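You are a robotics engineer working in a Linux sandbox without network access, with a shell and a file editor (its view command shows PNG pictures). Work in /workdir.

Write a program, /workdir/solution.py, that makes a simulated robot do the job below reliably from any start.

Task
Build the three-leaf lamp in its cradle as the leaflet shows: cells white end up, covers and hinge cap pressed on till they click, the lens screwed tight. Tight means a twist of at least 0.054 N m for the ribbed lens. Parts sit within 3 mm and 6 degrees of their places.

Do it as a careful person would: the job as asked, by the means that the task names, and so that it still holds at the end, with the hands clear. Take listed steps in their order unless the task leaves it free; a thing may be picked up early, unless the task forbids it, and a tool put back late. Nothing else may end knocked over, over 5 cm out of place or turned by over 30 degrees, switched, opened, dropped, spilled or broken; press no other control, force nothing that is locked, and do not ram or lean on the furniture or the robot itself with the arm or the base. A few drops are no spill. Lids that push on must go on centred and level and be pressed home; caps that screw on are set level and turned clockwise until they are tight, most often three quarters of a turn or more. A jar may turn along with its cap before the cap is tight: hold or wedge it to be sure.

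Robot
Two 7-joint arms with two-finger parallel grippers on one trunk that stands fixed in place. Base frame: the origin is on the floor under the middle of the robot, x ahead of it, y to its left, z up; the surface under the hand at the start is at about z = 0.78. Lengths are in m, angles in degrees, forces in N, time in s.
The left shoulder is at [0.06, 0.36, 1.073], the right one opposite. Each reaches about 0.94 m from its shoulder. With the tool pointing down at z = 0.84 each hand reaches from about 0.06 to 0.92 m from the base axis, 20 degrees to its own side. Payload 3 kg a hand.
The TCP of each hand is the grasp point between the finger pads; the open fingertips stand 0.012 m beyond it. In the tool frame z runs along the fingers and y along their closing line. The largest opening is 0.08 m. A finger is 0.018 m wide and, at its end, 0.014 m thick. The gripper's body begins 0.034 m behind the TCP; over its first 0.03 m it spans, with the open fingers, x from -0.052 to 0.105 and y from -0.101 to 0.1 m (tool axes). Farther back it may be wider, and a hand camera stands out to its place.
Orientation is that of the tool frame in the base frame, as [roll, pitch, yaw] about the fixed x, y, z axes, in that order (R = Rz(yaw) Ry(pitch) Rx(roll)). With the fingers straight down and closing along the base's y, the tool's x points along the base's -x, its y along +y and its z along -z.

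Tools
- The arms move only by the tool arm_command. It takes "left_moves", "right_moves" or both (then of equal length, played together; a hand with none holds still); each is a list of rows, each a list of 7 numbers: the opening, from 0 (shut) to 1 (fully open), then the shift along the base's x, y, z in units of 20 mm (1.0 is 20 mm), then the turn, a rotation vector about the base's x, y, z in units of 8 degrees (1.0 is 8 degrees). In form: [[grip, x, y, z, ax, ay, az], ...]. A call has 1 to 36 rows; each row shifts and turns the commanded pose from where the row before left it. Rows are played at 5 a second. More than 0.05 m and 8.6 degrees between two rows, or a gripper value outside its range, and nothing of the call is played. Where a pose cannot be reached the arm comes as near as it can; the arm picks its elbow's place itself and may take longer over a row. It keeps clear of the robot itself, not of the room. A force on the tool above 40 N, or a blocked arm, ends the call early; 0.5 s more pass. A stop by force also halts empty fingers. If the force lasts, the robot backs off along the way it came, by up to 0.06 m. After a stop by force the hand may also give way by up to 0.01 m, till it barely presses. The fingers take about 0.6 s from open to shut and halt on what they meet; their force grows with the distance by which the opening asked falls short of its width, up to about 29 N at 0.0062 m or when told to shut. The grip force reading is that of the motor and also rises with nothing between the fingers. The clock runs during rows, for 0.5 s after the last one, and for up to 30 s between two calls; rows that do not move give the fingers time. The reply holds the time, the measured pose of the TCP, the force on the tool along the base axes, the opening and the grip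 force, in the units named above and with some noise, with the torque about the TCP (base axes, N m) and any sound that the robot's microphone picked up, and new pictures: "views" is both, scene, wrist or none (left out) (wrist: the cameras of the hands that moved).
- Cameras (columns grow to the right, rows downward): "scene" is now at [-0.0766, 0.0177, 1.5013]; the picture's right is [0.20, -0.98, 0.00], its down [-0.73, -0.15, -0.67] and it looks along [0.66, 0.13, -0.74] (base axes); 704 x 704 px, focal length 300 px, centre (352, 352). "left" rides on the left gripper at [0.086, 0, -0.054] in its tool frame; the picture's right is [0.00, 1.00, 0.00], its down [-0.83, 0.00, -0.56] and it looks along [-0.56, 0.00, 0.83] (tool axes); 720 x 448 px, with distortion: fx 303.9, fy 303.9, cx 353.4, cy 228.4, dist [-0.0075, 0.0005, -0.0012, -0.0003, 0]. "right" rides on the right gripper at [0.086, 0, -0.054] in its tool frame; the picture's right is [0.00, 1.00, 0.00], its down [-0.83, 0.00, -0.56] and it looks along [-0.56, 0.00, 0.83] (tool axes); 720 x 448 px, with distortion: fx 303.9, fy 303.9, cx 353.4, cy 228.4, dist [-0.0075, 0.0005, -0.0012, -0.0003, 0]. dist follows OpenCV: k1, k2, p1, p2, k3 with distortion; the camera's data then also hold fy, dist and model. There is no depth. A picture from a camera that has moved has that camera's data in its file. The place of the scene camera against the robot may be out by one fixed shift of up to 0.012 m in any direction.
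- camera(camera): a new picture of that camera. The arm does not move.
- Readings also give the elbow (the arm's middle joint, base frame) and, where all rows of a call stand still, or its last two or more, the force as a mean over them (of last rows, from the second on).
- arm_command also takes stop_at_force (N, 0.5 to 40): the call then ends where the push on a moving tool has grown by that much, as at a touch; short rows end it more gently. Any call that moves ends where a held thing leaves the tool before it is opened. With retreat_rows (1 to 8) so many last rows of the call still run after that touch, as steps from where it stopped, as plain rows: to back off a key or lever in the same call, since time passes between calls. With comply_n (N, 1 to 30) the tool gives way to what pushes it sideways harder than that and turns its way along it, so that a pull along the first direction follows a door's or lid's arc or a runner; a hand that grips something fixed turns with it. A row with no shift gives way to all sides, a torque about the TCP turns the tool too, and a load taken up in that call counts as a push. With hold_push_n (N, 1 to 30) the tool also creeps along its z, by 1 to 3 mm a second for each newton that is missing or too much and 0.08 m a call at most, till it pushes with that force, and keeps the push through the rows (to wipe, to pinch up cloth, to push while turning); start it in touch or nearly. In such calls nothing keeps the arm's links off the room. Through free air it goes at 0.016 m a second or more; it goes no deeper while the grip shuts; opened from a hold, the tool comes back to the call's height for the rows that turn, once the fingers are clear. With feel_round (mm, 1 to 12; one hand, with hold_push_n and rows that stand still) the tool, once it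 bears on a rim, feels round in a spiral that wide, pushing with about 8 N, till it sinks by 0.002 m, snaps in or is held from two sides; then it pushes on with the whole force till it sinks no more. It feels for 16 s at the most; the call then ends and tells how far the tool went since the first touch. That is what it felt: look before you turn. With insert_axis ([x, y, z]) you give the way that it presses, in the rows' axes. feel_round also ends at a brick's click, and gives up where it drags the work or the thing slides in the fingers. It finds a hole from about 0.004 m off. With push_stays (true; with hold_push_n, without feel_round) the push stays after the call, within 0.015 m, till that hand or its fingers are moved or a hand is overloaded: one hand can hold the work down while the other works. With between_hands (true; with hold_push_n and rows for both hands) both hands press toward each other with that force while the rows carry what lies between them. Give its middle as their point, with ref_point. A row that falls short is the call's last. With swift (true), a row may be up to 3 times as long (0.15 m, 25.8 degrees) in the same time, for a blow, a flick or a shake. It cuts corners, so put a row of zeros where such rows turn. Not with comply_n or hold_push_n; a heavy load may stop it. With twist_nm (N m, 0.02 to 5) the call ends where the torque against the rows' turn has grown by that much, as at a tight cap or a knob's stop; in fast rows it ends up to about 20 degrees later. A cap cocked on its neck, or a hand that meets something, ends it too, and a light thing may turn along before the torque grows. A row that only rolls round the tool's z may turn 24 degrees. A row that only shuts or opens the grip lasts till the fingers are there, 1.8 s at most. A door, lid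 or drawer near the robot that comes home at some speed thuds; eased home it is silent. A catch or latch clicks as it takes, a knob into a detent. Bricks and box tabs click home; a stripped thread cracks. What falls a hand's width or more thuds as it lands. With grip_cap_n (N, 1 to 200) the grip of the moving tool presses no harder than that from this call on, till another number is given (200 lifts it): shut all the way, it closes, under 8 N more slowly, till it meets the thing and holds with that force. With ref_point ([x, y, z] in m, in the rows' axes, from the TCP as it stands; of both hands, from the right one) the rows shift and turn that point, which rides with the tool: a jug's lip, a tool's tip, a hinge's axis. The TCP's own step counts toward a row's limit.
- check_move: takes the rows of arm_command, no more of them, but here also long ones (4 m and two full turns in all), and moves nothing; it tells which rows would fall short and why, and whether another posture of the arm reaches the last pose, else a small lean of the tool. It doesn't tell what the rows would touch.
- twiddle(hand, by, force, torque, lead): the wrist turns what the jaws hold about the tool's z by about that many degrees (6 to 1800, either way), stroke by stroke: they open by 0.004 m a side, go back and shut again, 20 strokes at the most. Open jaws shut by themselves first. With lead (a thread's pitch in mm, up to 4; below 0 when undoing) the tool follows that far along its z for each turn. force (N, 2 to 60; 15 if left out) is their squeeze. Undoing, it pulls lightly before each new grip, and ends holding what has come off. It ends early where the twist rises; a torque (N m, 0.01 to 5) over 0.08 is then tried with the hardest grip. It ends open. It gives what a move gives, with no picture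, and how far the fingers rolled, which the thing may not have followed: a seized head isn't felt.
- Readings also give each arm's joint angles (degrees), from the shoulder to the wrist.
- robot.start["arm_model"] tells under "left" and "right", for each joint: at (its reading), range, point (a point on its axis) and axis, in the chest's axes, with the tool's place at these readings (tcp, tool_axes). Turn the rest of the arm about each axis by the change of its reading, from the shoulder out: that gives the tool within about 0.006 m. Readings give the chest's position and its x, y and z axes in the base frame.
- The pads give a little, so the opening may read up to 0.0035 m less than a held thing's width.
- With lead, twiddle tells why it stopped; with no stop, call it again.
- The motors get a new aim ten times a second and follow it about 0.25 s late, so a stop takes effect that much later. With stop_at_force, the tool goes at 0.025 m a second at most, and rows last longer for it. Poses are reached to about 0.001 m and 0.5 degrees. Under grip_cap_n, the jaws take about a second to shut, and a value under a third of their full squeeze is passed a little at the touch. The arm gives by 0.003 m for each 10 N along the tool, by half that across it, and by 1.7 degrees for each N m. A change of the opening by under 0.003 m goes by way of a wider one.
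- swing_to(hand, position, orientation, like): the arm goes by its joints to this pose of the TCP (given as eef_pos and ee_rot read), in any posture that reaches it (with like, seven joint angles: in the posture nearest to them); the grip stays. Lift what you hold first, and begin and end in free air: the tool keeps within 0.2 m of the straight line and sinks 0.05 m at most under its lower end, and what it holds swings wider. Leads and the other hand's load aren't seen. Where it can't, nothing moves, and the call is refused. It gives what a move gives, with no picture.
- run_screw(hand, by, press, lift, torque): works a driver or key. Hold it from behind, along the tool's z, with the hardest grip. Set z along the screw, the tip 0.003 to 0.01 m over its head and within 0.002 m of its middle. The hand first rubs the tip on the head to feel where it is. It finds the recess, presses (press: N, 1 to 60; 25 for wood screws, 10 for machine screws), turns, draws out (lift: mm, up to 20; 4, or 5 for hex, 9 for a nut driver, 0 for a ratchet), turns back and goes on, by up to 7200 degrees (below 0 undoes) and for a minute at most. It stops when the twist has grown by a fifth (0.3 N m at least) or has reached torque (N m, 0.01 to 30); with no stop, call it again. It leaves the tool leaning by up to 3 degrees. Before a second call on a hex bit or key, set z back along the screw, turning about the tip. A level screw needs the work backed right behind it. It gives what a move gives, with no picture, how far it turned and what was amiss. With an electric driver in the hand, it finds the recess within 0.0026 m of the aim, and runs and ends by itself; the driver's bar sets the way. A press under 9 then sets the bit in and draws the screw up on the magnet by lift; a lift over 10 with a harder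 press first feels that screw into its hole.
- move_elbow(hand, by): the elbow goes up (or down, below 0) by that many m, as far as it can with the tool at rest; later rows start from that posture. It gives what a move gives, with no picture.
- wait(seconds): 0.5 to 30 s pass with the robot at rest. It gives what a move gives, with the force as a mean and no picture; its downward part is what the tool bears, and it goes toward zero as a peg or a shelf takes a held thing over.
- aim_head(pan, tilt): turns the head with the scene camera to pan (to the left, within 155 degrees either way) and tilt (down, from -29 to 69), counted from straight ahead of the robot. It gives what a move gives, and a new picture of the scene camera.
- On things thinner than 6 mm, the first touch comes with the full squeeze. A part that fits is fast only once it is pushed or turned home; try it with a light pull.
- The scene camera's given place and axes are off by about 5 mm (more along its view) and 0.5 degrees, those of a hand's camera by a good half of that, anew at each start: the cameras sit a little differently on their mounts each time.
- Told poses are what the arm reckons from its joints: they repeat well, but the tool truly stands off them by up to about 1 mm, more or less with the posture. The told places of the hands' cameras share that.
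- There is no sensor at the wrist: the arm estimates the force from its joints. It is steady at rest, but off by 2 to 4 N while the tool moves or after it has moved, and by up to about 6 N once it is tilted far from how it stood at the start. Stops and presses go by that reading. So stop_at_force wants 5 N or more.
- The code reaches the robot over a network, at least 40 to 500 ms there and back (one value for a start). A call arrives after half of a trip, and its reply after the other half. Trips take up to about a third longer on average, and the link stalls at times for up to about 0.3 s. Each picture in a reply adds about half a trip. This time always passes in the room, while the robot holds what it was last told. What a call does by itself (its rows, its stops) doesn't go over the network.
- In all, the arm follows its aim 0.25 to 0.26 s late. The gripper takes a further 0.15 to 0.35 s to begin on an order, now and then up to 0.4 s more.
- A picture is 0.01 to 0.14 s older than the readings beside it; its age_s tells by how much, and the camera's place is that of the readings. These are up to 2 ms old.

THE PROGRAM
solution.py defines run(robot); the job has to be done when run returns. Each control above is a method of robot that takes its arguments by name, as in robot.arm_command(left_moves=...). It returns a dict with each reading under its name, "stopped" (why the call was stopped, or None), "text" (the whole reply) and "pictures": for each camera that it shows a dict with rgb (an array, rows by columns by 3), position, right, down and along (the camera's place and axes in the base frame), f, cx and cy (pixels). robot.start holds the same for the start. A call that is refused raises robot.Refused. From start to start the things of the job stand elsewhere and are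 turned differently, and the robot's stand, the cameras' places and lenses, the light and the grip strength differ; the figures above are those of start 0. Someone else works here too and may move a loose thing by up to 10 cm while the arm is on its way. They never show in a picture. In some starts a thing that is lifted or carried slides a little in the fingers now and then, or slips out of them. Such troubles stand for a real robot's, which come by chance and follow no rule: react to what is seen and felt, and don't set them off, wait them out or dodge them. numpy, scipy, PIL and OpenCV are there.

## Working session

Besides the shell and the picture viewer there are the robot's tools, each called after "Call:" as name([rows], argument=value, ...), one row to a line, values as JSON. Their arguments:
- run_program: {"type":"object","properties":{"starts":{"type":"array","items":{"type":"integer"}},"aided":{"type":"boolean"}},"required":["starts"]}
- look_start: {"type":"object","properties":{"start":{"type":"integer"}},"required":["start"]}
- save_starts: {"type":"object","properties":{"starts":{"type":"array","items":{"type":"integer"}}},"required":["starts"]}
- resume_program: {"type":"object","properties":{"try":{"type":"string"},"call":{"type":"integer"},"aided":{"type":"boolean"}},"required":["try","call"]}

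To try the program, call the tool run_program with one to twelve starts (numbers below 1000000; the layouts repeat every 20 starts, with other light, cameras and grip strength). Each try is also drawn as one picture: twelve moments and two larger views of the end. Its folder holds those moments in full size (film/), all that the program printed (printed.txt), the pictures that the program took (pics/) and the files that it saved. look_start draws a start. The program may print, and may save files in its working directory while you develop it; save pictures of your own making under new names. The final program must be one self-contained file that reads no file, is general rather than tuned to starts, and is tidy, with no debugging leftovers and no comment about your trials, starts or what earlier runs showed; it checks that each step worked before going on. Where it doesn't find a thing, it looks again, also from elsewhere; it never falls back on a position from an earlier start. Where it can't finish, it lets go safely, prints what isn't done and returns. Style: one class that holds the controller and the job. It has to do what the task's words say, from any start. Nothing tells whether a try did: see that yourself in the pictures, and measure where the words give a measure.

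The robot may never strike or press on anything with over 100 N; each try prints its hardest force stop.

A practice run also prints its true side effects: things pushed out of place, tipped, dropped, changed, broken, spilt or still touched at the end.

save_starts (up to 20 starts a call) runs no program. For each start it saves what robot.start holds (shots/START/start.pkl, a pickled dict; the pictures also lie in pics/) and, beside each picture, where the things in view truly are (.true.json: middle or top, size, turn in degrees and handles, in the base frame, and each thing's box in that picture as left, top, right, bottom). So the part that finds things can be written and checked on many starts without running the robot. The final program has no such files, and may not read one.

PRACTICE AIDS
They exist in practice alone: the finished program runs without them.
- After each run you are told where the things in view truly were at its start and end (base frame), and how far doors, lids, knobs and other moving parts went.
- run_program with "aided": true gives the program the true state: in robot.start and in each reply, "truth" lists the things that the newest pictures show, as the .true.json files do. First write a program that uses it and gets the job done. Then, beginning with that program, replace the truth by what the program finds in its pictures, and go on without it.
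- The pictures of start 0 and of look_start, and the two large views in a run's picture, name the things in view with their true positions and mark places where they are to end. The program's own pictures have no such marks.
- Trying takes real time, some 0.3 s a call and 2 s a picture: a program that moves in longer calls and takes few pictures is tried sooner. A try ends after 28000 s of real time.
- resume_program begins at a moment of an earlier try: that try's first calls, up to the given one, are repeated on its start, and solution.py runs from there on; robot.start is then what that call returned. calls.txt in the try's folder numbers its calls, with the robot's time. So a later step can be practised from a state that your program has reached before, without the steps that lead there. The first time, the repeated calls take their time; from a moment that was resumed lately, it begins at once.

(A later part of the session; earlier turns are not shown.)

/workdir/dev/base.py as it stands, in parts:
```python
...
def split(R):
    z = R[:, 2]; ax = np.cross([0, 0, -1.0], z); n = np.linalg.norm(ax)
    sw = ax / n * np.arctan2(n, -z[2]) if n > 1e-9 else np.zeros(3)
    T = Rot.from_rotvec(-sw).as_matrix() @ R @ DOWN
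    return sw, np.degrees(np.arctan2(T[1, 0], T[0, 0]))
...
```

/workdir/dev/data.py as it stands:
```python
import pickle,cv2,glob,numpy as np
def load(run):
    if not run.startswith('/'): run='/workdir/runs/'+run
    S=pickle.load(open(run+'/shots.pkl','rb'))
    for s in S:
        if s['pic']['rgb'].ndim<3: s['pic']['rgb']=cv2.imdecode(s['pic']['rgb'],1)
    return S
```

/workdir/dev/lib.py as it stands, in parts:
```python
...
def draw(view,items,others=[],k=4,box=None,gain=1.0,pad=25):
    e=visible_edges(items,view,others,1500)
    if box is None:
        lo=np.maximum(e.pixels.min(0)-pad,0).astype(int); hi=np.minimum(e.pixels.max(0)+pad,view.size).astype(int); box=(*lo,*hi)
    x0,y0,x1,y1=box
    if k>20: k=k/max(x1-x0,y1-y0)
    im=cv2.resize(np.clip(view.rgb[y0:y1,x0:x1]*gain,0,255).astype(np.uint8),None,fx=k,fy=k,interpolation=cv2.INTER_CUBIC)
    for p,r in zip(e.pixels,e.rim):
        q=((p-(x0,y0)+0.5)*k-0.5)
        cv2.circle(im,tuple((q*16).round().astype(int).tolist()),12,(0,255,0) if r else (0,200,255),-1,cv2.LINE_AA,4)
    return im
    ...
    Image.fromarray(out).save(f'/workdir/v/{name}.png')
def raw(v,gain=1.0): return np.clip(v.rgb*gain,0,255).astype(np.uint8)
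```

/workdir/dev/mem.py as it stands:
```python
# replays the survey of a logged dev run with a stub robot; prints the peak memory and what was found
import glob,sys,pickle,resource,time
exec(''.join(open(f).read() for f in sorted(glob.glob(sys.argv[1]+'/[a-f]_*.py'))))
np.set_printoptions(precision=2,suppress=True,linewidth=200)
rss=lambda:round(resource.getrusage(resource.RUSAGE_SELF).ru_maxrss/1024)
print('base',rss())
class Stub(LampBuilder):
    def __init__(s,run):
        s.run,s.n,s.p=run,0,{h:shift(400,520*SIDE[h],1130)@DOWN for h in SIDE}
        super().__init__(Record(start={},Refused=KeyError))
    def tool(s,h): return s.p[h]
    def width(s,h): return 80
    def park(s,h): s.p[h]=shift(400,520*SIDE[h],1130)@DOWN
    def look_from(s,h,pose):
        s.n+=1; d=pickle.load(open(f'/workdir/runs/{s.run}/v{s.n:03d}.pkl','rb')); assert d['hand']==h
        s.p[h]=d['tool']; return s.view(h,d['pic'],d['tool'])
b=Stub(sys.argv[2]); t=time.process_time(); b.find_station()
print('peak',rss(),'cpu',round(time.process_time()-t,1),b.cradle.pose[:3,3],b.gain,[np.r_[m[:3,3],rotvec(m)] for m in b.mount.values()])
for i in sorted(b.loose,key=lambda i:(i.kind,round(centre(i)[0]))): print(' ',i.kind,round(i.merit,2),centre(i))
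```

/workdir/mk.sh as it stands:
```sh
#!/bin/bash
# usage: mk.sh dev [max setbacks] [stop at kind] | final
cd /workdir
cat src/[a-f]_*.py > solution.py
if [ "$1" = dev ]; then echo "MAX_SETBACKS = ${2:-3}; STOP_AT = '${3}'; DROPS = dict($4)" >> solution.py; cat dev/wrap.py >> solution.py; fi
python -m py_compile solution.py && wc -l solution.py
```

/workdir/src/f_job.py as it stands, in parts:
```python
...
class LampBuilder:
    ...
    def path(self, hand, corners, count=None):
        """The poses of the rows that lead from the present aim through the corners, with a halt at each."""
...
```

```bash
cd /workdir/dev && sed -i 's/view\.rgb\[/view.picture["rgb"][/; s/np.clip(v.rgb\*gain/np.clip(v.picture["rgb"]*gain/' lib.py; export OMP_NUM_THREADS=1 OPENBLAS_NUM_THREADS=1; R=$(ls -d ../runs/052_* | head -6 | xargs -n1 basename); for r in $R; do python mem.py src_055 $r > /tmp/o_$r.txt 2>&1 & python mem.py ../src $r > /tmp/n_$r.txt 2>&1; wait; python - <<EOF
import re,numpy as np
def rd(f):
    L=open(f).read().split('\n'); return L[1].split()[1],[(l.split()[0],float(l.split()[1]),np.array(re.findall(r'-?\d+\.?\d*',l.split('[')[1]),float)) for l in L[2:] if l.strip()]
(p,a),(q,b)=rd('/tmp/o_$r.txt'),rd('/tmp/n_$r.txt')
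d=[]
for k,m,c in a:
    o=min([x for x in b if x[0]==k] or [(k,0,c*0)],key=lambda x:np.linalg.norm(x[2]-c)); e=np.linalg.norm(o[2]-c)
    if e>1.5 or abs(o[1]-m)>0.04: d.append((k,m,o[1],round(float(e),1)))
print('$r',p,q,len(a),len(b),round(sum(x[1] for x in a),2),round(sum(x[1] for x in b),2),d)
EOF
done
```

```text
052_start34 460 221 16 16 15.03 15.04 []
052_start35 460 221 15 16 14.83 15.42 []
052_start36 460 218 15 15 14.32 14.43 [('leaf', 0.68, 0.74, 1.7)]
052_start38 460 221 16 15 14.94 14.35 [('leaf', 0.5, 0.96, 326.6)]
052_start42 459 217 15 15 14.18 14.18 [('leaf', 0.9, 0.9, 5.5)]
052_start45 460 218 15 15 13.92 13.62 [('cell', 0.77, 0.77, 2.4), ('leaf', 0.91, 0.64, 16.7)]
```

```bash
cd /workdir && ls runs/056_start103/pics/*.png | xargs -n1 basename | sed 's/.png//' | awk -F_ '$1>285 && $1<460' | tr '\n' ' '; python - <<'EOF'
import json,glob,os
for f in sorted(glob.glob('/workdir/runs/056_start103/pics/*.json')):
    n=int(os.path.basename(f)[:3])
    if 290<n<440:
        d=json.load(open(f)); print(n,os.path.basename(f)[4],[round(x*1000) for x in d['position']],end=' | ')
EOF
```

```text
288_right 295_right 297_right 299_right 302_right 306_right 308_right 310_right 313_right 321_right 323_right 325_right 327_right 331_right 333_right 335_right 338_right 346_right 348_right 350_right 352_right 356_right 362_right 364_right 367_right 374_right 376_right 378_right 380_right 384_right 392_right 394_right 396_right 398_right 402_right 409_right 411_right 413_right 415_right 417_right 419_right 421_right 423_right 425_right 427_right 429_right 431_right 434_right 436_right 438_right 440_right 442_right 444_right 446_right 448_right 450_right 452_right 454_right 456_right 458_right 295 r [552, 49, 966] | 297 r [548, 48, 944] | 299 r [548, 48, 941] | 302 r [548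, 48, 938] | 306 r [551, 50, 979] | 308 r [535, -201, 983] | 310 r [534, -110, 984] | 313 r [655, -242, 900] | 321 r [468, -99, 967] | 323 r [472, -101, 943] | 325 r [472, -101, 940] | 327 r [471, -101, 937] | 331 r [467, -98, 980] | 333 r [339, -367, 983] | 335 r [339, -276, 984] | 338 r [478, -405, 903] | 346 r [551, 51, 968] | 348 r [550, 50, 946] | 350 r [550, 49, 943] | 352 r [550, 49, 936] | 356 r [551, 50, 992] | 362 r [454, -354, 983] | 364 r [453, -264, 983] | 367 r [515, -372, 903] | 374 r [550, 49, 968] | 376 r [551, 49, 945] | 378 r [551, 49, 942] | 380 r [551, 50, 936] | 384 r [552, 50, 992] | 392 r [600, -316, 983] | 394 r [600, -226, 983] | 396 r [534, -271, 984] | 398 r [660, -269, 989] | 402 r [644, -363, 872] | 409 r [456, -121, 936] | 411 r [447, -120, 910] | 413 r [445, -118, 907] | 415 r [445, -118, 907] | 417 r [445, -119, 919] | 419 r [445, -118, 908] | 421 r [446, -118, 908] | 423 r [445, -118, 908] | 425 r [446, -118, 919] | 427 r [445, -118, 909] | 429 r [444, -117, 907] | 431 r [444, -117, 907] | 434 r [445, -117, 907] | 436 r [445, -117, 907] | 438 r [445, -118, 920] | 
```

```bash
cd /workdir && python - <<'EOF'
import json,glob,os,cv2,numpy as np
from PIL import Image
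for f in sorted(glob.glob('/workdir/runs/056_start103/pics/*.json')):
    n=int(os.path.basename(f)[:3])
    if 438<n<500:
        d=json.load(open(f)); print(n,os.path.basename(f)[4],[round(x*1000) for x in d['position']],end=' | ')
ims=[np.array(Image.open(f'runs/056_start103/pics/{n}_right.png').convert('RGB')) for n in (402,409,415,431,452,458)]
Image.fromarray(np.vstack([np.hstack(ims[i:i+2]) for i in (0,2,4)])).save('v/a.png')
EOF
```

```text
440 r [446, -118, 910] | 442 r [446, -118, 907] | 444 r [446, -118, 908] | 446 r [446, -119, 919] | 448 r [446, -118, 909] | 450 r [446, -117, 908] | 452 r [446, -116, 907] | 454 r [446, -118, 919] | 456 r [446, -119, 909] | 458 r [446, -119, 908] | 460 r [445, -118, 908] | 462 r [445, -119, 919] | 469 r [552, -366, 920] | 476 r [430, -317, 988] | 478 r [429, -227, 988] | 481 r [554, -364, 904] | 488 r [467, -100, 968] | 490 r [466, -100, 945] | 492 r [466, -100, 942] | 494 r [466, -100, 936] | 498 r [466, -99, 992] | 
```

View /workdir/v/a.png

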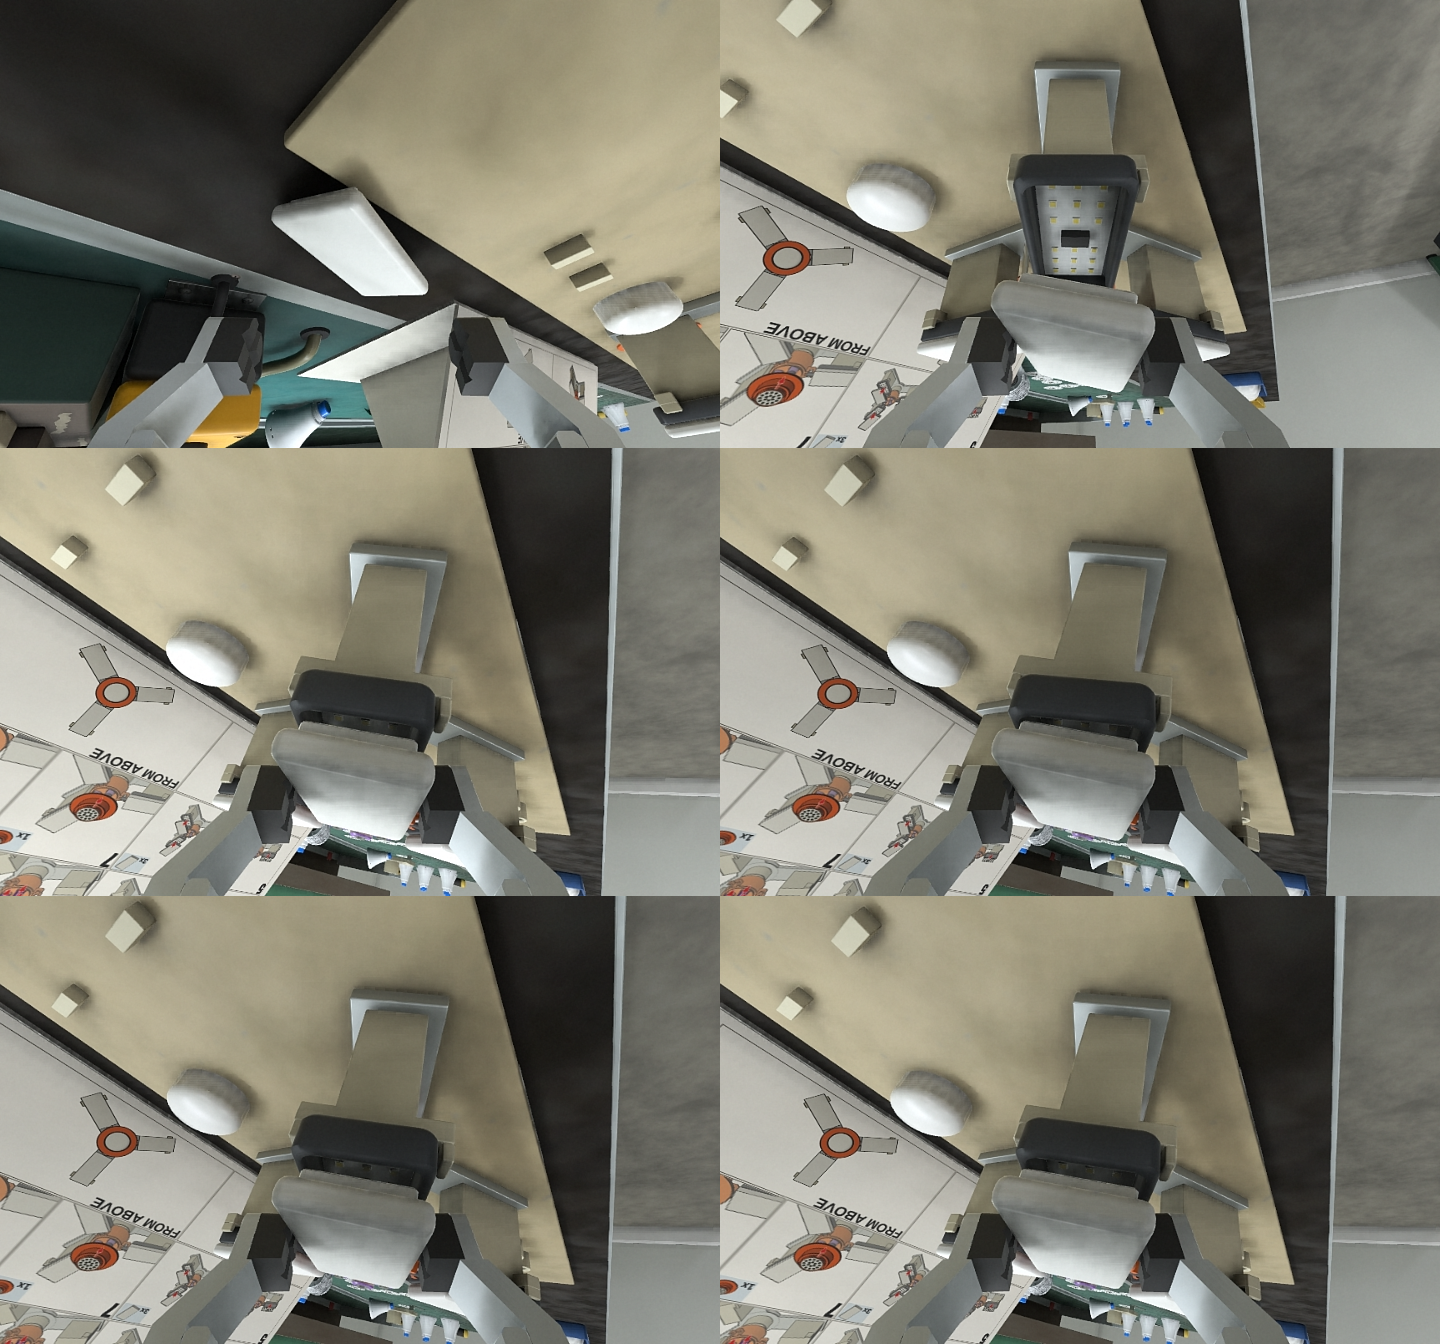

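```bash
cd /workdir && ./mk.sh final && cp -r src dev/src_057 && du -sh runs && df -h /workdir | tail -1
```

```text
2061 solution.py
23G	runs
/dev/vda        252G   25G   57G  31% /
```

Call:
run_program(starts=[112,113,114,115,116,117,118,119,120,127,128,131])

```text
start 112: the program ran to its end; ended at 698 s after 428 calls; force stops 0; side effects: none; picture: runs/057_start112/film.png
truly, at the start (base frame, m): orange hub middle [0.689, 0.21, 0.825], turned -70.0 degrees; purple cell middle [0.553, 0.245, 0.813], turned -90.0 degrees; grey leaf middle [0.515, 0.325, 0.794], turned 106.0 degrees; light strip middle [0.547, -0.205, 0.8], turned -90.0 degrees; purple cell middle [0.553, 0.2, 0.813], turned -90.0 degrees; grey leaf middle [0.625, 0.315, 0.794], turned 90.0 degrees; light strip middle [0.625, -0.205, 0.8], turned -90.0 degrees; purple cell middle [0.553, 0.155, 0.813], turned -90.0 degrees; grey leaf middle [0.814, 0.386, 0.787], turned -126.0 degrees; light strip middle [0.703, -0.205, 0.8], turned -90.0 degrees; opal cover middle [0.522, -0.395, 0.79], turned 178.0 degrees; opal cover middle [0.626, -0.288, 0.794], turned -179.0 degrees; opal cover middle [0.626, -0.403, 0.792], turned 119.0 degrees; orange hinge cap middle [0.693, 0.096, 0.801], turned -90.0 degrees; ribbed lens middle [0.799, -0.317, 0.793], turned -98.0 degrees; lamp cradle middle [0.622, 0.0, 0.825], turned -90.0 degrees
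truly, at the end (base frame, m): orange hub middle [0.598, 0.005, 0.833], turned 30.0 degrees; grey leaf middle [0.681, 0.0, 0.863], turned -1.0 degrees; grey leaf middle [0.561, -0.068, 0.863], turned -120.0 degrees; grey leaf middle [0.562, 0.069, 0.863], turned 120.0 degrees; opal cover middle [0.558, -0.074, 0.872], turned -120.0 degrees; opal cover middle [0.688, -0.001, 0.872], turned 179.0 degrees; opal cover middle [0.559, 0.075, 0.872], turned 120.0 degrees; orange hinge cap middle [0.601, 0.0, 0.881], turned -56.0 degrees; ribbed lens middle [0.601, 0.0, 0.901], turned -42.0 degrees; battery middle [0.538, -0.63, 0.793], turned -4.0 degrees; driver board middle [0.559, -0.65, 0.786], turned to -0.0 degrees (shut 0.0, open 170.0); driver board middle [0.612, -0.632, 0.786], turned to -0.0 degrees (shut 0.0, open 170.0); battery middle [0.637, -0.654, 0.793], turned 174.0 degrees; driver board middle [0.532, -0.748, 0.786], turned to -0.0 degrees (shut 0.0, open 170.0); battery middle [0.559, -0.766, 0.793], turned -173.0 degrees
truly, parts that move: battery lead turns from 0 (shut) to 110 (open) degrees: -0 at the start, -0 to -0 on the way, -0 at the end; green press button slides from 0 (shut) to 5 (open) mm: -0 at the start, -0 to -0 on the way, -0 at the end; driver board turns from 0 (shut) to 170 (open) degrees: -0 at the start, -0 to -0 on the way, -0 at the end; driver board turns from 0 (shut) to 170 (open) degrees: -0 at the start, -0 to -0 on the way, -0 at the end; driver board turns from 0 (shut) to 170 (open) degrees: -0 at the start, -0 to -0 on the way, -0 at the end; driver board turns from 0 (shut) to 170 (open) degrees: -0 at the start, -0 to -0 on the way, -0 at the end
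the lamp is built

start 113: the program ran to its end; ended at 841 s after 428 calls; force stops 0; side effects: none; picture: runs/057_start113/film.png
truly, at the start (base frame, m): orange hub middle [0.693, 0.359, 0.817], turned 119.0 degrees; purple cell middle [0.453, 0.245, 0.813], turned -90.0 degrees; grey leaf middle [0.411, 0.288, 0.794], turned -91.0 degrees; light strip middle [0.447, -0.205, 0.8], turned -90.0 degrees; purple cell middle [0.453, 0.2, 0.813], turned -90.0 degrees; grey leaf middle [0.502, 0.312, 0.794], turned 23.0 degrees; light strip middle [0.525, -0.205, 0.8], turned -90.0 degrees; purple cell middle [0.453, 0.155, 0.813], turned -90.0 degrees; grey leaf middle [0.603, 0.315, 0.794], turned 90.0 degrees; light strip middle [0.603, -0.205, 0.8], turned -90.0 degrees; opal cover middle [0.432, -0.304, 0.794], turned 2.0 degrees; opal cover middle [0.55, -0.368, 0.794], turned -1.0 degrees; opal cover middle [0.683, -0.362, 0.791], turned 160.0 degrees; orange hinge cap middle [0.593, 0.096, 0.801], turned -90.0 degrees; ribbed lens middle [0.593, -0.092, 0.801], turned -90.0 degrees; lamp cradle middle [0.522, 0.0, 0.825], turned -90.0 degrees
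truly, at the end (base frame, m): orange hub middle [0.498, -0.006, 0.833], turned 150.0 degrees; grey leaf middle [0.581, 0.0, 0.863], turned -1.0 degrees; grey leaf middle [0.462, 0.069, 0.863], turned 120.0 degrees; grey leaf middle [0.461, -0.068, 0.863], turned -120.0 degrees; opal cover middle [0.587, -0.001, 0.872], turned -1.0 degrees; opal cover middle [0.459, 0.075, 0.872], turned 119.0 degrees; opal cover middle [0.458, -0.074, 0.872], turned -120.0 degrees; orange hinge cap middle [0.501, 0.0, 0.881], turned -125.0 degrees; ribbed lens middle [0.501, 0.0, 0.901], turned -94.0 degrees; battery middle [0.438, -0.63, 0.793], turned -4.0 degrees; driver board middle [0.459, -0.65, 0.786], turned to -0.0 degrees (shut 0.0, open 170.0); driver board middle [0.512, -0.632, 0.786], turned to -0.0 degrees (shut 0.0, open 170.0); battery middle [0.537, -0.654, 0.793], turned 174.0 degrees; battery middle [0.601, -0.63, 0.793], turned 3.0 degrees; driver board middle [0.577, -0.652, 0.786], turned to 0.0 degrees (shut 0.0, open 170.0); driver board middle [0.432, -0.748, 0.786], turned to -0.0 degrees (shut 0.0, open 170.0)
truly, parts that move: green press button slides from 0 (shut) to 5 (open) mm: -0 at the start, -0 to -0 on the way, -0 at the end; battery lead turns from 0 (shut) to 110 (open) degrees: -0 at the start, -0 to -0 on the way, -0 at the end; driver board turns from 0 (shut) to 170 (open) degrees: -0 at the start, -0 to -0 on the way, -0 at the end; driver board turns from 0 (shut) to 170 (open) degrees: -0 at the start, -0 to -0 on the way, -0 at the end; driver board turns from 0 (shut) to 170 (open) degrees: -0 at the start, -0 to -0 on the way, -0 at the end; driver board turns from 0 (shut) to 170 (open) degrees: 0 at the start, 0 to 0 on the way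, 0 at the end; driver board turns from 0 (shut) to 170 (open) degrees: -0 at the start, -0 to -0 on the way, -0 at the end
the lamp is built

start 114: the program ran to its end; ended at 823 s after 425 calls; force stops 0; side effects: none; picture: runs/057_start114/film.png
truly, at the start (base frame, m): orange hub middle [0.689, 0.26, 0.825], turned -70.0 degrees; purple cell middle [0.569, 0.311, 0.813], turned -92.0 degrees; grey leaf middle [0.514, 0.388, 0.794], turned -94.0 degrees; light strip middle [0.547, -0.155, 0.8], turned -90.0 degrees; purple cell middle [0.553, 0.25, 0.813], turned -90.0 degrees; grey leaf middle [0.625, 0.365, 0.794], turned 90.0 degrees; light strip middle [0.625, -0.155, 0.8], turned -90.0 degrees; purple cell middle [0.572, 0.205, 0.813], turned -3.0 degrees; grey leaf middle [0.745, 0.412, 0.795], turned -24.0 degrees; light strip middle [0.703, -0.155, 0.8], turned -90.0 degrees; opal cover middle [0.532, -0.296, 0.794], turned -81.0 degrees; opal cover middle [0.647, -0.267, 0.794], turned 20.0 degrees; opal cover middle [0.705, -0.4, 0.786], turned -21.0 degrees; orange hinge cap middle [0.693, 0.146, 0.801], turned -90.0 degrees; ribbed lens middle [0.79, -0.262, 0.793], turned -62.0 degrees; lamp cradle middle [0.622, 0.05, 0.825], turned -90.0 degrees
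truly, at the end (base frame, m): orange hub middle [0.598, 0.056, 0.833], turned 30.0 degrees; grey leaf middle [0.681, 0.05, 0.863], turned 0.0 degrees; grey leaf middle [0.562, 0.119, 0.863], turned 120.0 degrees; grey leaf middle [0.561, -0.018, 0.863], turned -120.0 degrees; opal cover middle [0.687, 0.05, 0.872], turned 180.0 degrees; opal cover middle [0.558, -0.024, 0.872], turned 60.0 degrees; opal cover middle [0.558, 0.125, 0.872], turned 120.0 degrees; orange hinge cap middle [0.601, 0.05, 0.881], turned -52.0 degrees; ribbed lens middle [0.601, 0.05, 0.901], turned 6.0 degrees; battery middle [0.538, -0.581, 0.793], turned -4.0 degrees; driver board middle [0.559, -0.6, 0.786], turned to -0.0 degrees (shut 0.0, open 170.0); driver board middle [0.612, -0.582, 0.786], turned to -0.0 degrees (shut 0.0, open 170.0); driver board middle [0.531, -0.698, 0.786], turned to -0.0 degrees (shut 0.0, open 170.0); battery middle [0.637, -0.604, 0.793], turned 174.0 degrees; battery middle [0.559, -0.716, 0.793], turned -173.0 degrees; battery middle [0.613, -0.692, 0.793], turned 9.0 degrees
truly, parts that move: battery lead turns from 0 (shut) to 110 (open) degrees: -0 at the start, -0 to -0 on the way, -0 at the end; green press button slides from 0 (shut) to 5 (open) mm: -0 at the start, -0 to -0 on the way, -0 at the end; driver board turns from 0 (shut) to 170 (open) degrees: -0 at the start, -0 to -0 on the way, -0 at the end; driver board turns from 0 (shut) to 170 (open) degrees: -0 at the start, -0 to -0 on the way, -0 at the end; driver board turns from 0 (shut) to 170 (open) degrees: -0 at the start, -0 to -0 on the way, -0 at the end
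the lamp is built

start 115: the program ran to its end; ended at 844 s after 472 calls; force stops 0; side effects: none; picture: runs/057_start115/film.png
truly, at the start (base frame, m): orange hub middle [0.739, 0.26, 0.825], turned -70.0 degrees; purple cell middle [0.745, 0.484, 0.805], turned -16.0 degrees; grey leaf middle [0.591, 0.435, 0.794], turned 74.0 degrees; light strip middle [0.597, -0.155, 0.8], turned -90.0 degrees; purple cell middle [0.603, 0.25, 0.813], turned -90.0 degrees; grey leaf middle [0.859, 0.422, 0.787], turned 98.0 degrees; light strip middle [0.675, -0.155, 0.8], turned -90.0 degrees; purple cell middle [0.603, 0.205, 0.813], turned -90.0 degrees; grey leaf middle [0.779, 0.385, 0.794], turned -87.0 degrees; light strip middle [0.753, -0.155, 0.8], turned -90.0 degrees; opal cover middle [0.791, -0.238, 0.794], turned -174.0 degrees; opal cover middle [0.578, -0.26, 0.794], turned 57.0 degrees; opal cover middle [0.759, -0.344, 0.792], turned -124.0 degrees; orange hinge cap middle [0.743, 0.146, 0.801], turned -90.0 degrees; ribbed lens middle [0.743, -0.042, 0.801], turned -90.0 degrees; lamp cradle middle [0.672, 0.05, 0.825], turned -90.0 degrees
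truly, at the end (base frame, m): orange hub middle [0.648, 0.056, 0.833], turned 30.0 degrees; grey leaf middle [0.611, -0.018, 0.863], turned -120.0 degrees; grey leaf middle [0.612, 0.12, 0.863], turned 120.0 degrees; grey leaf middle [0.731, 0.05, 0.863], turned -1.0 degrees; opal cover middle [0.609, 0.125, 0.872], turned -59.0 degrees; opal cover middle [0.737, 0.05, 0.872], turned 0.0 degrees; opal cover middle [0.608, -0.024, 0.872], turned -120.0 degrees; orange hinge cap middle [0.651, 0.051, 0.881], turned -46.0 degrees; ribbed lens middle [0.651, 0.051, 0.901], turned -127.0 degrees; battery middle [0.588, -0.581, 0.793], turned -4.0 degrees; driver board middle [0.609, -0.6, 0.786], turned to -0.0 degrees (shut 0.0, open 170.0); driver board middle [0.581, -0.698, 0.786], turned to -0.0 degrees (shut 0.0, open 170.0); driver board middle [0.662, -0.582, 0.786], turned to -0.0 degrees (shut 0.0, open 170.0); battery middle [0.609, -0.716, 0.793], turned -173.0 degrees
truly, parts that move: battery lead turns from 0 (shut) to 110 (open) degrees: -0 at the start, -0 to -0 on the way, 0 at the end; green press button slides from 0 (shut) to 5 (open) mm: -0 at the start, -0 to -0 on the way, -0 at the end; driver board turns from 0 (shut) to 170 (open) degrees: -0 at the start, -0 to -0 on the way, -0 at the end; driver board turns from 0 (shut) to 170 (open) degrees: -0 at the start, -0 to -0 on the way, -0 at the end; driver board turns from 0 (shut) to 170 (open) degrees: -0 at the start, -0 to -0 on the way, -0 at the end
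setback: the leaf is not where it was
setback: the lens is not where it was
the lamp is built

start 116: the program ran to its end; ended at 763 s after 451 calls; force stops 0; side effects: none; picture: runs/057_start116/film.png
truly, at the start (base frame, m): orange hub middle [0.589, 0.21, 0.825], turned -70.0 degrees; purple cell middle [0.469, 0.415, 0.787], turned 179.0 degrees; grey leaf middle [0.447, 0.315, 0.794], turned 90.0 degrees; light strip middle [0.447, -0.205, 0.8], turned -90.0 degrees; purple cell middle [0.453, 0.2, 0.813], turned -90.0 degrees; grey leaf middle [0.525, 0.315, 0.794], turned 90.0 degrees; light strip middle [0.525, -0.205, 0.8], turned -90.0 degrees; purple cell middle [0.453, 0.155, 0.813], turned -90.0 degrees; grey leaf middle [0.609, 0.387, 0.794], turned 72.0 degrees; light strip middle [0.603, -0.205, 0.8], turned -90.0 degrees; opal cover middle [0.419, -0.358, 0.794], turned -33.0 degrees; opal cover middle [0.53, -0.389, 0.793], turned -113.0 degrees; opal cover middle [0.63, -0.367, 0.794], turned -35.0 degrees; orange hinge cap middle [0.593, 0.096, 0.801], turned -90.0 degrees; ribbed lens middle [0.593, -0.092, 0.801], turned -90.0 degrees; lamp leaflet middle [0.774, 0.021, 0.913], turned -90.0 degrees
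truly, at the end (base frame, m): orange hub middle [0.498, 0.006, 0.833], turned 30.0 degrees; grey leaf middle [0.581, 0.0, 0.863], turned -1.0 degrees; grey leaf middle [0.461, -0.068, 0.863], turned -120.0 degrees; grey leaf middle [0.462, 0.07, 0.863], turned 120.0 degrees; opal cover middle [0.587, 0.0, 0.872], turned 0.0 degrees; opal cover middle [0.458, -0.074, 0.872], turned -120.0 degrees; opal cover middle [0.458, 0.075, 0.872], turned 120.0 degrees; orange hinge cap middle [0.501, 0.0, 0.881], turned -52.0 degrees; ribbed lens middle [0.501, 0.0, 0.901], turned -100.0 degrees; battery middle [0.438, -0.63, 0.793], turned -4.0 degrees; driver board middle [0.459, -0.65, 0.786], turned to -0.0 degrees (shut 0.0, open 170.0); driver board middle [0.512, -0.632, 0.786], turned to -0.0 degrees (shut 0.0, open 170.0); battery middle [0.537, -0.654, 0.793], turned 174.0 degrees; battery middle [0.601, -0.63, 0.793], turned 3.0 degrees; driver board middle [0.577, -0.652, 0.786], turned to 0.0 degrees (shut 0.0, open 170.0); driver board middle [0.432, -0.748, 0.786], turned to -0.0 degrees (shut 0.0, open 170.0)
truly, parts that move: battery lead turns from 0 (shut) to 110 (open) degrees: -0 at the start, -0 to -0 on the way, -0 at the end; green press button slides from 0 (shut) to 5 (open) mm: -0 at the start, -0 to -0 on the way, -0 at the end; driver board turns from 0 (shut) to 170 (open) degrees: -0 at the start, -0 to -0 on the way, -0 at the end; driver board turns from 0 (shut) to 170 (open) degrees: -0 at the start, -0 to -0 on the way, -0 at the end; driver board turns from 0 (shut) to 170 (open) degrees: -0 at the start, -0 to -0 on the way, -0 at the end; driver board turns from 0 (shut) to 170 (open) degrees: 0 at the start, 0 to 0 on the way, 0 at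 the end; driver board turns from 0 (shut) to 170 (open) degrees: -0 at the start, -0 to -0 on the way, -0 at the end
the lamp is built

start 117: the program ran to its end; ended at 866 s after 466 calls; force stops 0; side effects: none; picture: runs/057_start117/film.png
truly, at the start (base frame, m): orange hub middle [0.592, 0.227, 0.825], turned -4.0 degrees; purple cell middle [0.662, 0.27, 0.813], turned -85.0 degrees; grey leaf middle [0.608, 0.356, 0.791], turned -165.0 degrees; light strip middle [0.597, -0.255, 0.8], turned -90.0 degrees; purple cell middle [0.603, 0.15, 0.813], turned -90.0 degrees; grey leaf middle [0.865, 0.293, 0.787], turned 116.0 degrees; light strip middle [0.675, -0.255, 0.8], turned -90.0 degrees; purple cell middle [0.82, -0.028, 0.801], turned -58.0 degrees; grey leaf middle [0.728, 0.392, 0.786], turned 11.0 degrees; light strip middle [0.753, -0.255, 0.8], turned -90.0 degrees; opal cover middle [0.563, -0.44, 0.793], turned 119.0 degrees; opal cover middle [0.754, -0.457, 0.791], turned -108.0 degrees; opal cover middle [0.543, -0.233, 0.791], turned 96.0 degrees; orange hinge cap middle [0.743, 0.046, 0.801], turned -90.0 degrees; ribbed lens middle [0.743, -0.142, 0.801], turned -90.0 degrees; lamp cradle middle [0.672, -0.05, 0.825], turned -90.0 degrees
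truly, at the end (base frame, m): orange hub middle [0.648, -0.045, 0.833], turned 31.0 degrees; grey leaf middle [0.612, 0.019, 0.863], turned 120.0 degrees; grey leaf middle [0.612, -0.118, 0.863], turned -120.0 degrees; grey leaf middle [0.731, -0.05, 0.863], turned -1.0 degrees; opal cover middle [0.608, 0.025, 0.872], turned 120.0 degrees; opal cover middle [0.608, -0.124, 0.872], turned -120.0 degrees; opal cover middle [0.738, -0.05, 0.872], turned 0.0 degrees; orange hinge cap middle [0.652, -0.05, 0.881], turned -52.0 degrees; ribbed lens middle [0.652, -0.05, 0.901], turned -119.0 degrees; battery middle [0.588, -0.68, 0.793], turned -4.0 degrees; driver board middle [0.609, -0.7, 0.786], turned to -0.0 degrees (shut 0.0, open 170.0)
truly, parts that move: battery lead turns from 0 (shut) to 110 (open) degrees: -0 at the start, -0 to -0 on the way, 0 at the end; green press button slides from 0 (shut) to 5 (open) mm: -0 at the start, -0 to -0 on the way, -0 at the end; driver board turns from 0 (shut) to 170 (open) degrees: -0 at the start, -0 to -0 on the way, -0 at the end
the lamp is built

start 118: the program ran to its end; ended at 827 s after 428 calls; force stops 0; side effects: none; picture: runs/057_start118/film.png
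truly, at the start (base frame, m): orange hub middle [0.639, 0.36, 0.825], turned -70.0 degrees; purple cell middle [0.488, 0.383, 0.813], turned 164.0 degrees; grey leaf middle [0.474, 0.528, 0.794], turned -77.0 degrees; light strip middle [0.497, -0.055, 0.8], turned -90.0 degrees; purple cell middle [0.503, 0.35, 0.813], turned -90.0 degrees; grey leaf middle [0.575, 0.465, 0.794], turned 90.0 degrees; light strip middle [0.575, -0.055, 0.8], turned -90.0 degrees; purple cell middle [0.559, 0.291, 0.813], turned 95.0 degrees; grey leaf middle [0.656, 0.538, 0.793], turned -112.0 degrees; light strip middle [0.653, -0.055, 0.8], turned -90.0 degrees; opal cover middle [0.438, -0.092, 0.788], turned 88.0 degrees; opal cover middle [0.548, -0.249, 0.792], turned 127.0 degrees; opal cover middle [0.64, -0.251, 0.792], turned 93.0 degrees; orange hinge cap middle [0.643, 0.246, 0.801], turned -90.0 degrees; ribbed lens middle [0.739, -0.212, 0.793], turned 29.0 degrees; lamp cradle middle [0.572, 0.15, 0.825], turned -90.0 degrees
truly, at the end (base frame, m): orange hub middle [0.548, 0.156, 0.833], turned 29.0 degrees; grey leaf middle [0.631, 0.149, 0.863], turned 0.0 degrees; grey leaf middle [0.511, 0.082, 0.863], turned -120.0 degrees; grey leaf middle [0.512, 0.22, 0.863], turned 120.0 degrees; opal cover middle [0.637, 0.149, 0.872], turned 0.0 degrees; opal cover middle [0.508, 0.077, 0.872], turned 60.0 degrees; opal cover middle [0.509, 0.225, 0.872], turned 120.0 degrees; orange hinge cap middle [0.551, 0.15, 0.881], turned -53.0 degrees; ribbed lens middle [0.551, 0.15, 0.901], turned 99.0 degrees; battery middle [0.488, -0.481, 0.793], turned -4.0 degrees; driver board middle [0.509, -0.5, 0.786], turned to -0.0 degrees (shut 0.0, open 170.0); driver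 board middle [0.481, -0.598, 0.786], turned to -0.0 degrees (shut 0.0, open 170.0); battery middle [0.509, -0.616, 0.793], turned -173.0 degrees; battery middle [0.563, -0.592, 0.793], turned 9.0 degrees; driver board middle [0.562, -0.482, 0.786], turned to -0.0 degrees (shut 0.0, open 170.0); battery middle [0.587, -0.504, 0.793], turned 174.0 degrees
truly, parts that move: battery lead turns from 0 (shut) to 110 (open) degrees: -0 at the start, -0 to -0 on the way, -0 at the end; green press button slides from 0 (shut) to 5 (open) mm: -0 at the start, -0 to -0 on the way, -0 at the end; driver board turns from 0 (shut) to 170 (open) degrees: -0 at the start, -0 to -0 on the way, -0 at the end; driver board turns from 0 (shut) to 170 (open) degrees: -0 at the start, -0 to -0 on the way, -0 at the end; driver board turns from 0 (shut) to 170 (open) degrees: -0 at the start, -0 to -0 on the way, -0 at the end; driver board turns from 0 (shut) to 170 (open) degrees: -0 at the start, -0 to -0 on the way, -0 at the end
the lamp is built

start 119: the program ran to its end; ended at 760 s after 439 calls; force stops 0; side effects: none; picture: runs/057_start119/film.png
truly, at the start (base frame, m): orange hub middle [0.822, 0.226, 0.805], turned -88.0 degrees; purple cell middle [0.553, 0.195, 0.813], turned -90.0 degrees; grey leaf middle [0.539, 0.323, 0.794], turned -153.0 degrees; light strip middle [0.547, -0.255, 0.8], turned -90.0 degrees; purple cell middle [0.553, 0.15, 0.813], turned -90.0 degrees; grey leaf middle [0.625, 0.265, 0.794], turned 90.0 degrees; light strip middle [0.625, -0.255, 0.8], turned -90.0 degrees; purple cell middle [0.553, 0.105, 0.813], turned -90.0 degrees; grey leaf middle [0.732, 0.347, 0.792], turned 43.0 degrees; light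 strip middle [0.703, -0.255, 0.8], turned -90.0 degrees; opal cover middle [0.582, -0.418, 0.794], turned 69.0 degrees; opal cover middle [0.795, -0.405, 0.787], turned -61.0 degrees; opal cover middle [0.711, -0.356, 0.794], turned 90.0 degrees; orange hinge cap middle [0.693, 0.046, 0.801], turned -90.0 degrees; ribbed lens middle [0.693, -0.142, 0.801], turned -90.0 degrees; lamp cradle middle [0.622, -0.05, 0.825], turned -90.0 degrees
truly, at the end (base frame, m): orange hub middle [0.597, -0.056, 0.833], turned 151.0 degrees; grey leaf middle [0.68, -0.05, 0.863], turned 0.0 degrees; grey leaf middle [0.561, -0.119, 0.863], turned -120.0 degrees; grey leaf middle [0.561, 0.019, 0.863], turned 119.0 degrees; opal cover middle [0.558, 0.025, 0.872], turned 119.0 degrees; opal cover middle [0.558, -0.124, 0.872], turned 60.0 degrees; opal cover middle [0.686, -0.05, 0.872], turned 0.0 degrees; orange hinge cap middle [0.601, -0.05, 0.881], turned -46.0 degrees; ribbed lens middle [0.601, -0.05, 0.901], turned -109.0 degrees; battery middle [0.538, -0.68, 0.793], turned -4.0 degrees; driver board middle [0.559, -0.7, 0.786], turned to -0.0 degrees (shut 0.0, open 170.0); driver board middle [0.612, -0.682, 0.786], turned to -0.0 degrees (shut 0.0, open 170.0)
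truly, parts that move: battery lead turns from 0 (shut) to 110 (open) degrees: -0 at the start, -0 to -0 on the way, -0 at the end; green press button slides from 0 (shut) to 5 (open) mm: -0 at the start, -0 to -0 on the way, -0 at the end; driver board turns from 0 (shut) to 170 (open) degrees: -0 at the start, -0 to -0 on the way, -0 at the end; press ram slides from 0 (shut) to 105 (open) mm: 0 at the start, 0 to 0 on the way, 0 at the end; driver board turns from 0 (shut) to 170 (open) degrees: -0 at the start, -0 to -0 on the way, -0 at the end; driver board turns from 0 (shut) to 170 (open) degrees: -0 at the start, -0 to -0 on the way, -0 at the end
the lamp is built

start 120: the program ran to its end; ended at 752 s after 433 calls; force stops 0; side effects: none; picture: runs/057_start120/film.png
truly, at the start (base frame, m): orange hub middle [0.7, 0.494, 0.817], turned 157.0 degrees; purple cell middle [0.453, 0.395, 0.813], turned -90.0 degrees; grey leaf middle [0.413, 0.555, 0.786], turned 17.0 degrees; light strip middle [0.447, -0.055, 0.8], turned -90.0 degrees; purple cell middle [0.453, 0.35, 0.813], turned -90.0 degrees; grey leaf middle [0.524, 0.558, 0.791], turned -87.0 degrees; light strip middle [0.525, -0.055, 0.8], turned -90.0 degrees; purple cell middle [0.498, 0.291, 0.813], turned -51.0 degrees; grey leaf middle [0.603, 0.465, 0.794], turned 90.0 degrees; light strip middle [0.603, -0.055, 0.8], turned -90.0 degrees; opal cover middle [0.69, -0.121, 0.786], turned 56.0 degrees; opal cover middle [0.448, -0.157, 0.794], turned 54.0 degrees; opal cover middle [0.586, -0.308, 0.786], turned 34.0 degrees; orange hinge cap middle [0.593, 0.246, 0.801], turned -90.0 degrees; ribbed lens middle [0.593, 0.058, 0.801], turned -90.0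 degrees; press ram middle [0.876, -0.296, 1.079], slid to 0.0 (shut 0.0, open 0.105)
truly, at the end (base frame, m): orange hub middle [0.498, 0.144, 0.833], turned 151.0 degrees; grey leaf middle [0.581, 0.15, 0.863], turned -1.0 degrees; grey leaf middle [0.462, 0.219, 0.863], turned 119.0 degrees; grey leaf middle [0.462, 0.081, 0.863], turned -121.0 degrees; opal cover middle [0.458, 0.075, 0.872], turned 60.0 degrees; opal cover middle [0.587, 0.15, 0.872], turned 0.0 degrees; opal cover middle [0.459, 0.224, 0.872], turned 119.0 degrees; orange hinge cap middle [0.501, 0.15, 0.881], turned -31.0 degrees; ribbed lens middle [0.501, 0.15, 0.901], turned -95.0 degrees; battery middle [0.438, -0.481, 0.793], turned -4.0 degrees; driver board middle [0.459, -0.5, 0.786], turned to -0.0 degrees (shut 0.0, open 170.0); driver board middle [0.431, -0.598, 0.786], turned to -0.0 degrees (shut 0.0, open 170.0); battery middle [0.459, -0.616, 0.793], turned -173.0 degrees; battery middle [0.513, -0.592, 0.793], turned 9.0 degrees; driver board middle [0.512, -0.482, 0.786], turned to -0.0 degrees (shut 0.0, open 170.0); battery middle [0.537, -0.504, 0.793], turned 174.0 degrees
truly, parts that move: press ram slides from 0 (shut) to 105 (open) mm: 0 at the start, 0 to 0 on the way, 0 at the end; green press button slides from 0 (shut) to 5 (open) mm: -0 at the start, -0 to -0 on the way, -0 at the end; battery lead turns from 0 (shut) to 110 (open) degrees: -0 at the start, -0 to -0 on the way, 0 at the end; driver board turns from 0 (shut) to 170 (open) degrees: -0 at the start, -0 to -0 on the way, -0 at the end; driver board turns from 0 (shut) to 170 (open) degrees: -0 at the start, -0 to -0 on the way, -0 at the end; driver board turns from 0 (shut) to 170 (open)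 degrees: -0 at the start, -0 to -0 on the way, -0 at the end
the lamp is built

start 127: the program ran to its end; ended at 735 s after 439 calls; force stops 0; side effects: none; picture: runs/057_start127/film.png
truly, at the start (base frame, m): orange hub middle [0.639, 0.16, 0.825], turned -70.0 degrees; purple cell middle [0.503, 0.195, 0.813], turned -90.0 degrees; grey leaf middle [0.477, 0.326, 0.794], turned -129.0 degrees; light strip middle [0.497, -0.255, 0.8], turned -90.0 degrees; purple cell middle [0.503, 0.15, 0.813], turned -90.0 degrees; grey leaf middle [0.585, 0.328, 0.794], turned -73.0 degrees; light strip middle [0.575, -0.255, 0.8], turned -90.0 degrees; purple cell middle [0.535, 0.099, 0.813], turned 118.0 degrees; grey leaf middle [0.678, 0.332, 0.794], turned -102.0 degrees; light strip middle [0.653, -0.255, 0.8], turned -90.0 degrees; opal cover middle [0.459, -0.371, 0.794], turned -5.0 degrees; opal cover middle [0.617, -0.504, 0.786], turned 167.0 degrees; opal cover middle [0.721, -0.336, 0.791], turned -18.0 degrees; orange hinge cap middle [0.643, 0.046, 0.801], turned -90.0 degrees; ribbed lens middle [0.558, -0.424, 0.801], turned -54.0 degrees; lamp leaflet middle [0.807, 0.023, 0.913], turned -90.0 degrees
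truly, at the end (base frame, m): orange hub middle [0.548, -0.055, 0.834], turned 150.0 degrees; grey leaf middle [0.631, -0.051, 0.863], turned 0.0 degrees; grey leaf middle [0.511, -0.118, 0.863], turned -119.0 degrees; grey leaf middle [0.512, 0.02, 0.863], turned 120.0 degrees; opal cover middle [0.637, -0.051, 0.872], turned 0.0 degrees; opal cover middle [0.509, 0.025, 0.872], turned -60.0 degrees; opal cover middle [0.508, -0.124, 0.872], turned 61.0 degrees; orange hinge cap middle [0.551, -0.049, 0.881], turned -10.0 degrees; ribbed lens middle [0.551, -0.049, 0.901], turned -25.0 degrees; battery middle [0.488, -0.68, 0.793], turned -4.0 degrees; driver board middle [0.509, -0.7, 0.786], turned to -0.0 degrees (shut 0.0, open 170.0); driver board middle [0.562, -0.682, 0.786], turned to -0.0 degrees (shut 0.0, open 170.0); battery middle [0.587, -0.704, 0.793], turned 174.0 degrees
truly, parts that move: green press button slides from 0 (shut) to 5 (open) mm: -0 at the start, -0 to -0 on the way, -0 at the end; battery lead turns from 0 (shut) to 110 (open) degrees: -0 at the start, -0 to -0 on the way, -0 at the end; driver board turns from 0 (shut) to 170 (open) degrees: -0 at the start, -0 to -0 on the way, -0 at the end; driver board turns from 0 (shut) to 170 (open) degrees: -0 at the start, -0 to -0 on the way, -0 at the end; driver board turns from 0 (shut) to 170 (open) degrees: -0 at the start, -0 to -0 on the way, -0 at the end
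setback: the hub slipped out of the fingers
the lamp is built

start 128: the program ran to its end; ended at 907 s after 448 calls; force stops 0; side effects: none; picture: runs/057_start128/film.png
truly, at the start (base frame, m): orange hub middle [0.763, 0.326, 0.817], turned 73.0 degrees; purple cell middle [0.457, 0.465, 0.787], turned 178.0 degrees; grey leaf middle [0.497, 0.365, 0.794], turned 90.0 degrees; light strip middle [0.497, -0.155, 0.8], turned -90.0 degrees; purple cell middle [0.503, 0.25, 0.813], turned -90.0 degrees; grey leaf middle [0.577, 0.404, 0.794], turned -67.0 degrees; light strip middle [0.575, -0.155, 0.8], turned -90.0 degrees; purple cell middle [0.503, 0.205, 0.813], turned -90.0 degrees; grey leaf middle [0.701, 0.478, 0.786], turned -69.0 degrees; light strip middle [0.653, -0.155, 0.8], turned -90.0 degrees; opal cover middle [0.51, -0.255, 0.794], turned -163.0 degrees; opal cover middle [0.496, -0.397, 0.786], turned -159.0 degrees; opal cover middle [0.687, -0.386, 0.786], turned -30.0 degrees; orange hinge cap middle [0.643, 0.146, 0.801], turned -90.0 degrees; ribbed lens middle [0.748, -0.211, 0.793], turned -153.0 degrees; lamp cradle middle [0.572, 0.05, 0.825], turned -90.0 degrees
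truly, at the end (base frame, m): orange hub middle [0.547, 0.044, 0.833], turned 150.0 degrees; grey leaf middle [0.631, 0.05, 0.863], turned 0.0 degrees; grey leaf middle [0.512, 0.119, 0.863], turned 120.0 degrees; grey leaf middle [0.511, -0.018, 0.863], turned -119.0 degrees; opal cover middle [0.637, 0.05, 0.872], turned -180.0 degrees; opal cover middle [0.508, -0.024, 0.872], turned -120.0 degrees; opal cover middle [0.508, 0.125, 0.872], turned 120.0 degrees; orange hinge cap middle [0.551, 0.05, 0.881], turned -46.0 degrees; ribbed lens middle [0.551, 0.05, 0.901], turned -82.0 degrees; battery middle [0.488, -0.58, 0.793], turned -4.0 degrees; driver board middle [0.509, -0.6, 0.786], turned to -0.0 degrees (shut 0.0, open 170.0); driver board middle [0.562, -0.582, 0.786], turned to -0.0 degrees (shut 0.0, open 170.0); battery middle [0.587, -0.604, 0.793], turned 174.0 degrees; driver board middle [0.482, -0.698, 0.786], turned to -0.0 degrees (shut 0.0, open 170.0); battery middle [0.509, -0.716, 0.793], turned -173.0 degrees; battery middle [0.563, -0.692, 0.793], turned 9.0 degrees
truly, parts that move: battery lead turns from 0 (shut) to 110 (open) degrees: -0 at the start, -0 to -0 on the way, -0 at the end; green press button slides from 0 (shut) to 5 (open) mm: -0 at the start, -0 to -0 on the way, -0 at the end; driver board turns from 0 (shut) to 170 (open) degrees: -0 at the start, -0 to -0 on the way, -0 at the end; driver board turns from 0 (shut) to 170 (open) degrees: -0 at the start, -0 to -0 on the way, -0 at the end; driver board turns from 0 (shut) to 170 (open) degrees: -0 at the start, -0 to -0 on the way, -0 at the end
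the lamp is built

start 131: the program ran to its end; ended at 712 s after 428 calls; force stops 0; side effects: none; picture: runs/057_start131/film.png
truly, at the start (base frame, m): orange hub middle [0.589, 0.26, 0.825], turned -70.0 degrees; purple cell middle [0.401, 0.506, 0.805], turned -140.0 degrees; grey leaf middle [0.697, 0.472, 0.787], turned -7.0 degrees; light strip middle [0.447, -0.155, 0.8], turned -90.0 degrees; purple cell middle [0.453, 0.25, 0.813], turned -90.0 degrees; grey leaf middle [0.48, 0.397, 0.794], turned 98.0 degrees; light strip middle [0.525, -0.155, 0.8], turned -90.0 degrees; purple cell middle [0.488, 0.194, 0.813], turned 17.0 degrees; grey leaf middle [0.603, 0.365, 0.794], turned 90.0 degrees; light strip middle [0.603, -0.155, 0.8], turned -90.0 degrees; opal cover middle [0.486, -0.36, 0.791], turned 87.0 degrees; opal cover middle [0.672, -0.257, 0.791], turned -154.0 degrees; opal cover middle [0.652, -0.387, 0.786], turned 165.0 degrees; orange hinge cap middle [0.593, 0.146, 0.801], turned -90.0 degrees; ribbed lens middle [0.593, -0.042, 0.801], turned -90.0 degrees; lamp leaflet middle [0.757, 0.062, 0.913], turned -90.0 degrees
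truly, at the end (base frame, m): orange hub middle [0.498, 0.056, 0.833], turned 31.0 degrees; grey leaf middle [0.462, 0.119, 0.863], turned 119.0 degrees; grey leaf middle [0.581, 0.05, 0.863], turned -1.0 degrees; grey leaf middle [0.461, -0.018, 0.863], turned -121.0 degrees; opal cover middle [0.458, -0.024, 0.872], turned 59.0 degrees; opal cover middle [0.458, 0.125, 0.872], turned -61.0 degrees; opal cover middle [0.587, 0.05, 0.872], turned 180.0 degrees; orange hinge cap middle [0.501, 0.05, 0.881], turned -33.0 degrees; ribbed lens middle [0.501, 0.05, 0.901], turned -115.0 degrees; battery middle [0.438, -0.58, 0.793], turned -4.0 degrees; driver board middle [0.459, -0.6, 0.786], turned to -0.0 degrees (shut 0.0, open 170.0); driver board middle [0.512, -0.582, 0.786], turned to -0.0 degrees (shut 0.0, open 170.0); battery middle [0.537, -0.604, 0.793], turned 174.0 degrees; driver board middle [0.432, -0.698, 0.786], turned to -0.0 degrees (shut 0.0, open 170.0); battery middle [0.459, -0.716, 0.793], turned -173.0 degrees; battery middle [0.513, -0.692, 0.793], turned 9.0 degrees
truly, parts that move: battery lead turns from 0 (shut) to 110 (open) degrees: -0 at the start, -0 to -0 on the way, -0 at the end; green press button slides from 0 (shut) to 5 (open) mm: -0 at the start, -0 to -0 on the way, -0 at the end; driver board turns from 0 (shut) to 170 (open) degrees: -0 at the start, -0 to -0 on the way, -0 at the end; driver board turns from 0 (shut) to 170 (open) degrees: -0 at the start, -0 to -0 on the way, -0 at the end; driver board turns from 0 (shut) to 170 (open) degrees: -0 at the start, -0 to -0 on the way, -0 at the end; driver board turns from 0 (shut) to 170 (open) degrees: -0 at the start, -0 to -0 on the way, -0 at the end
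the lamp is built
```

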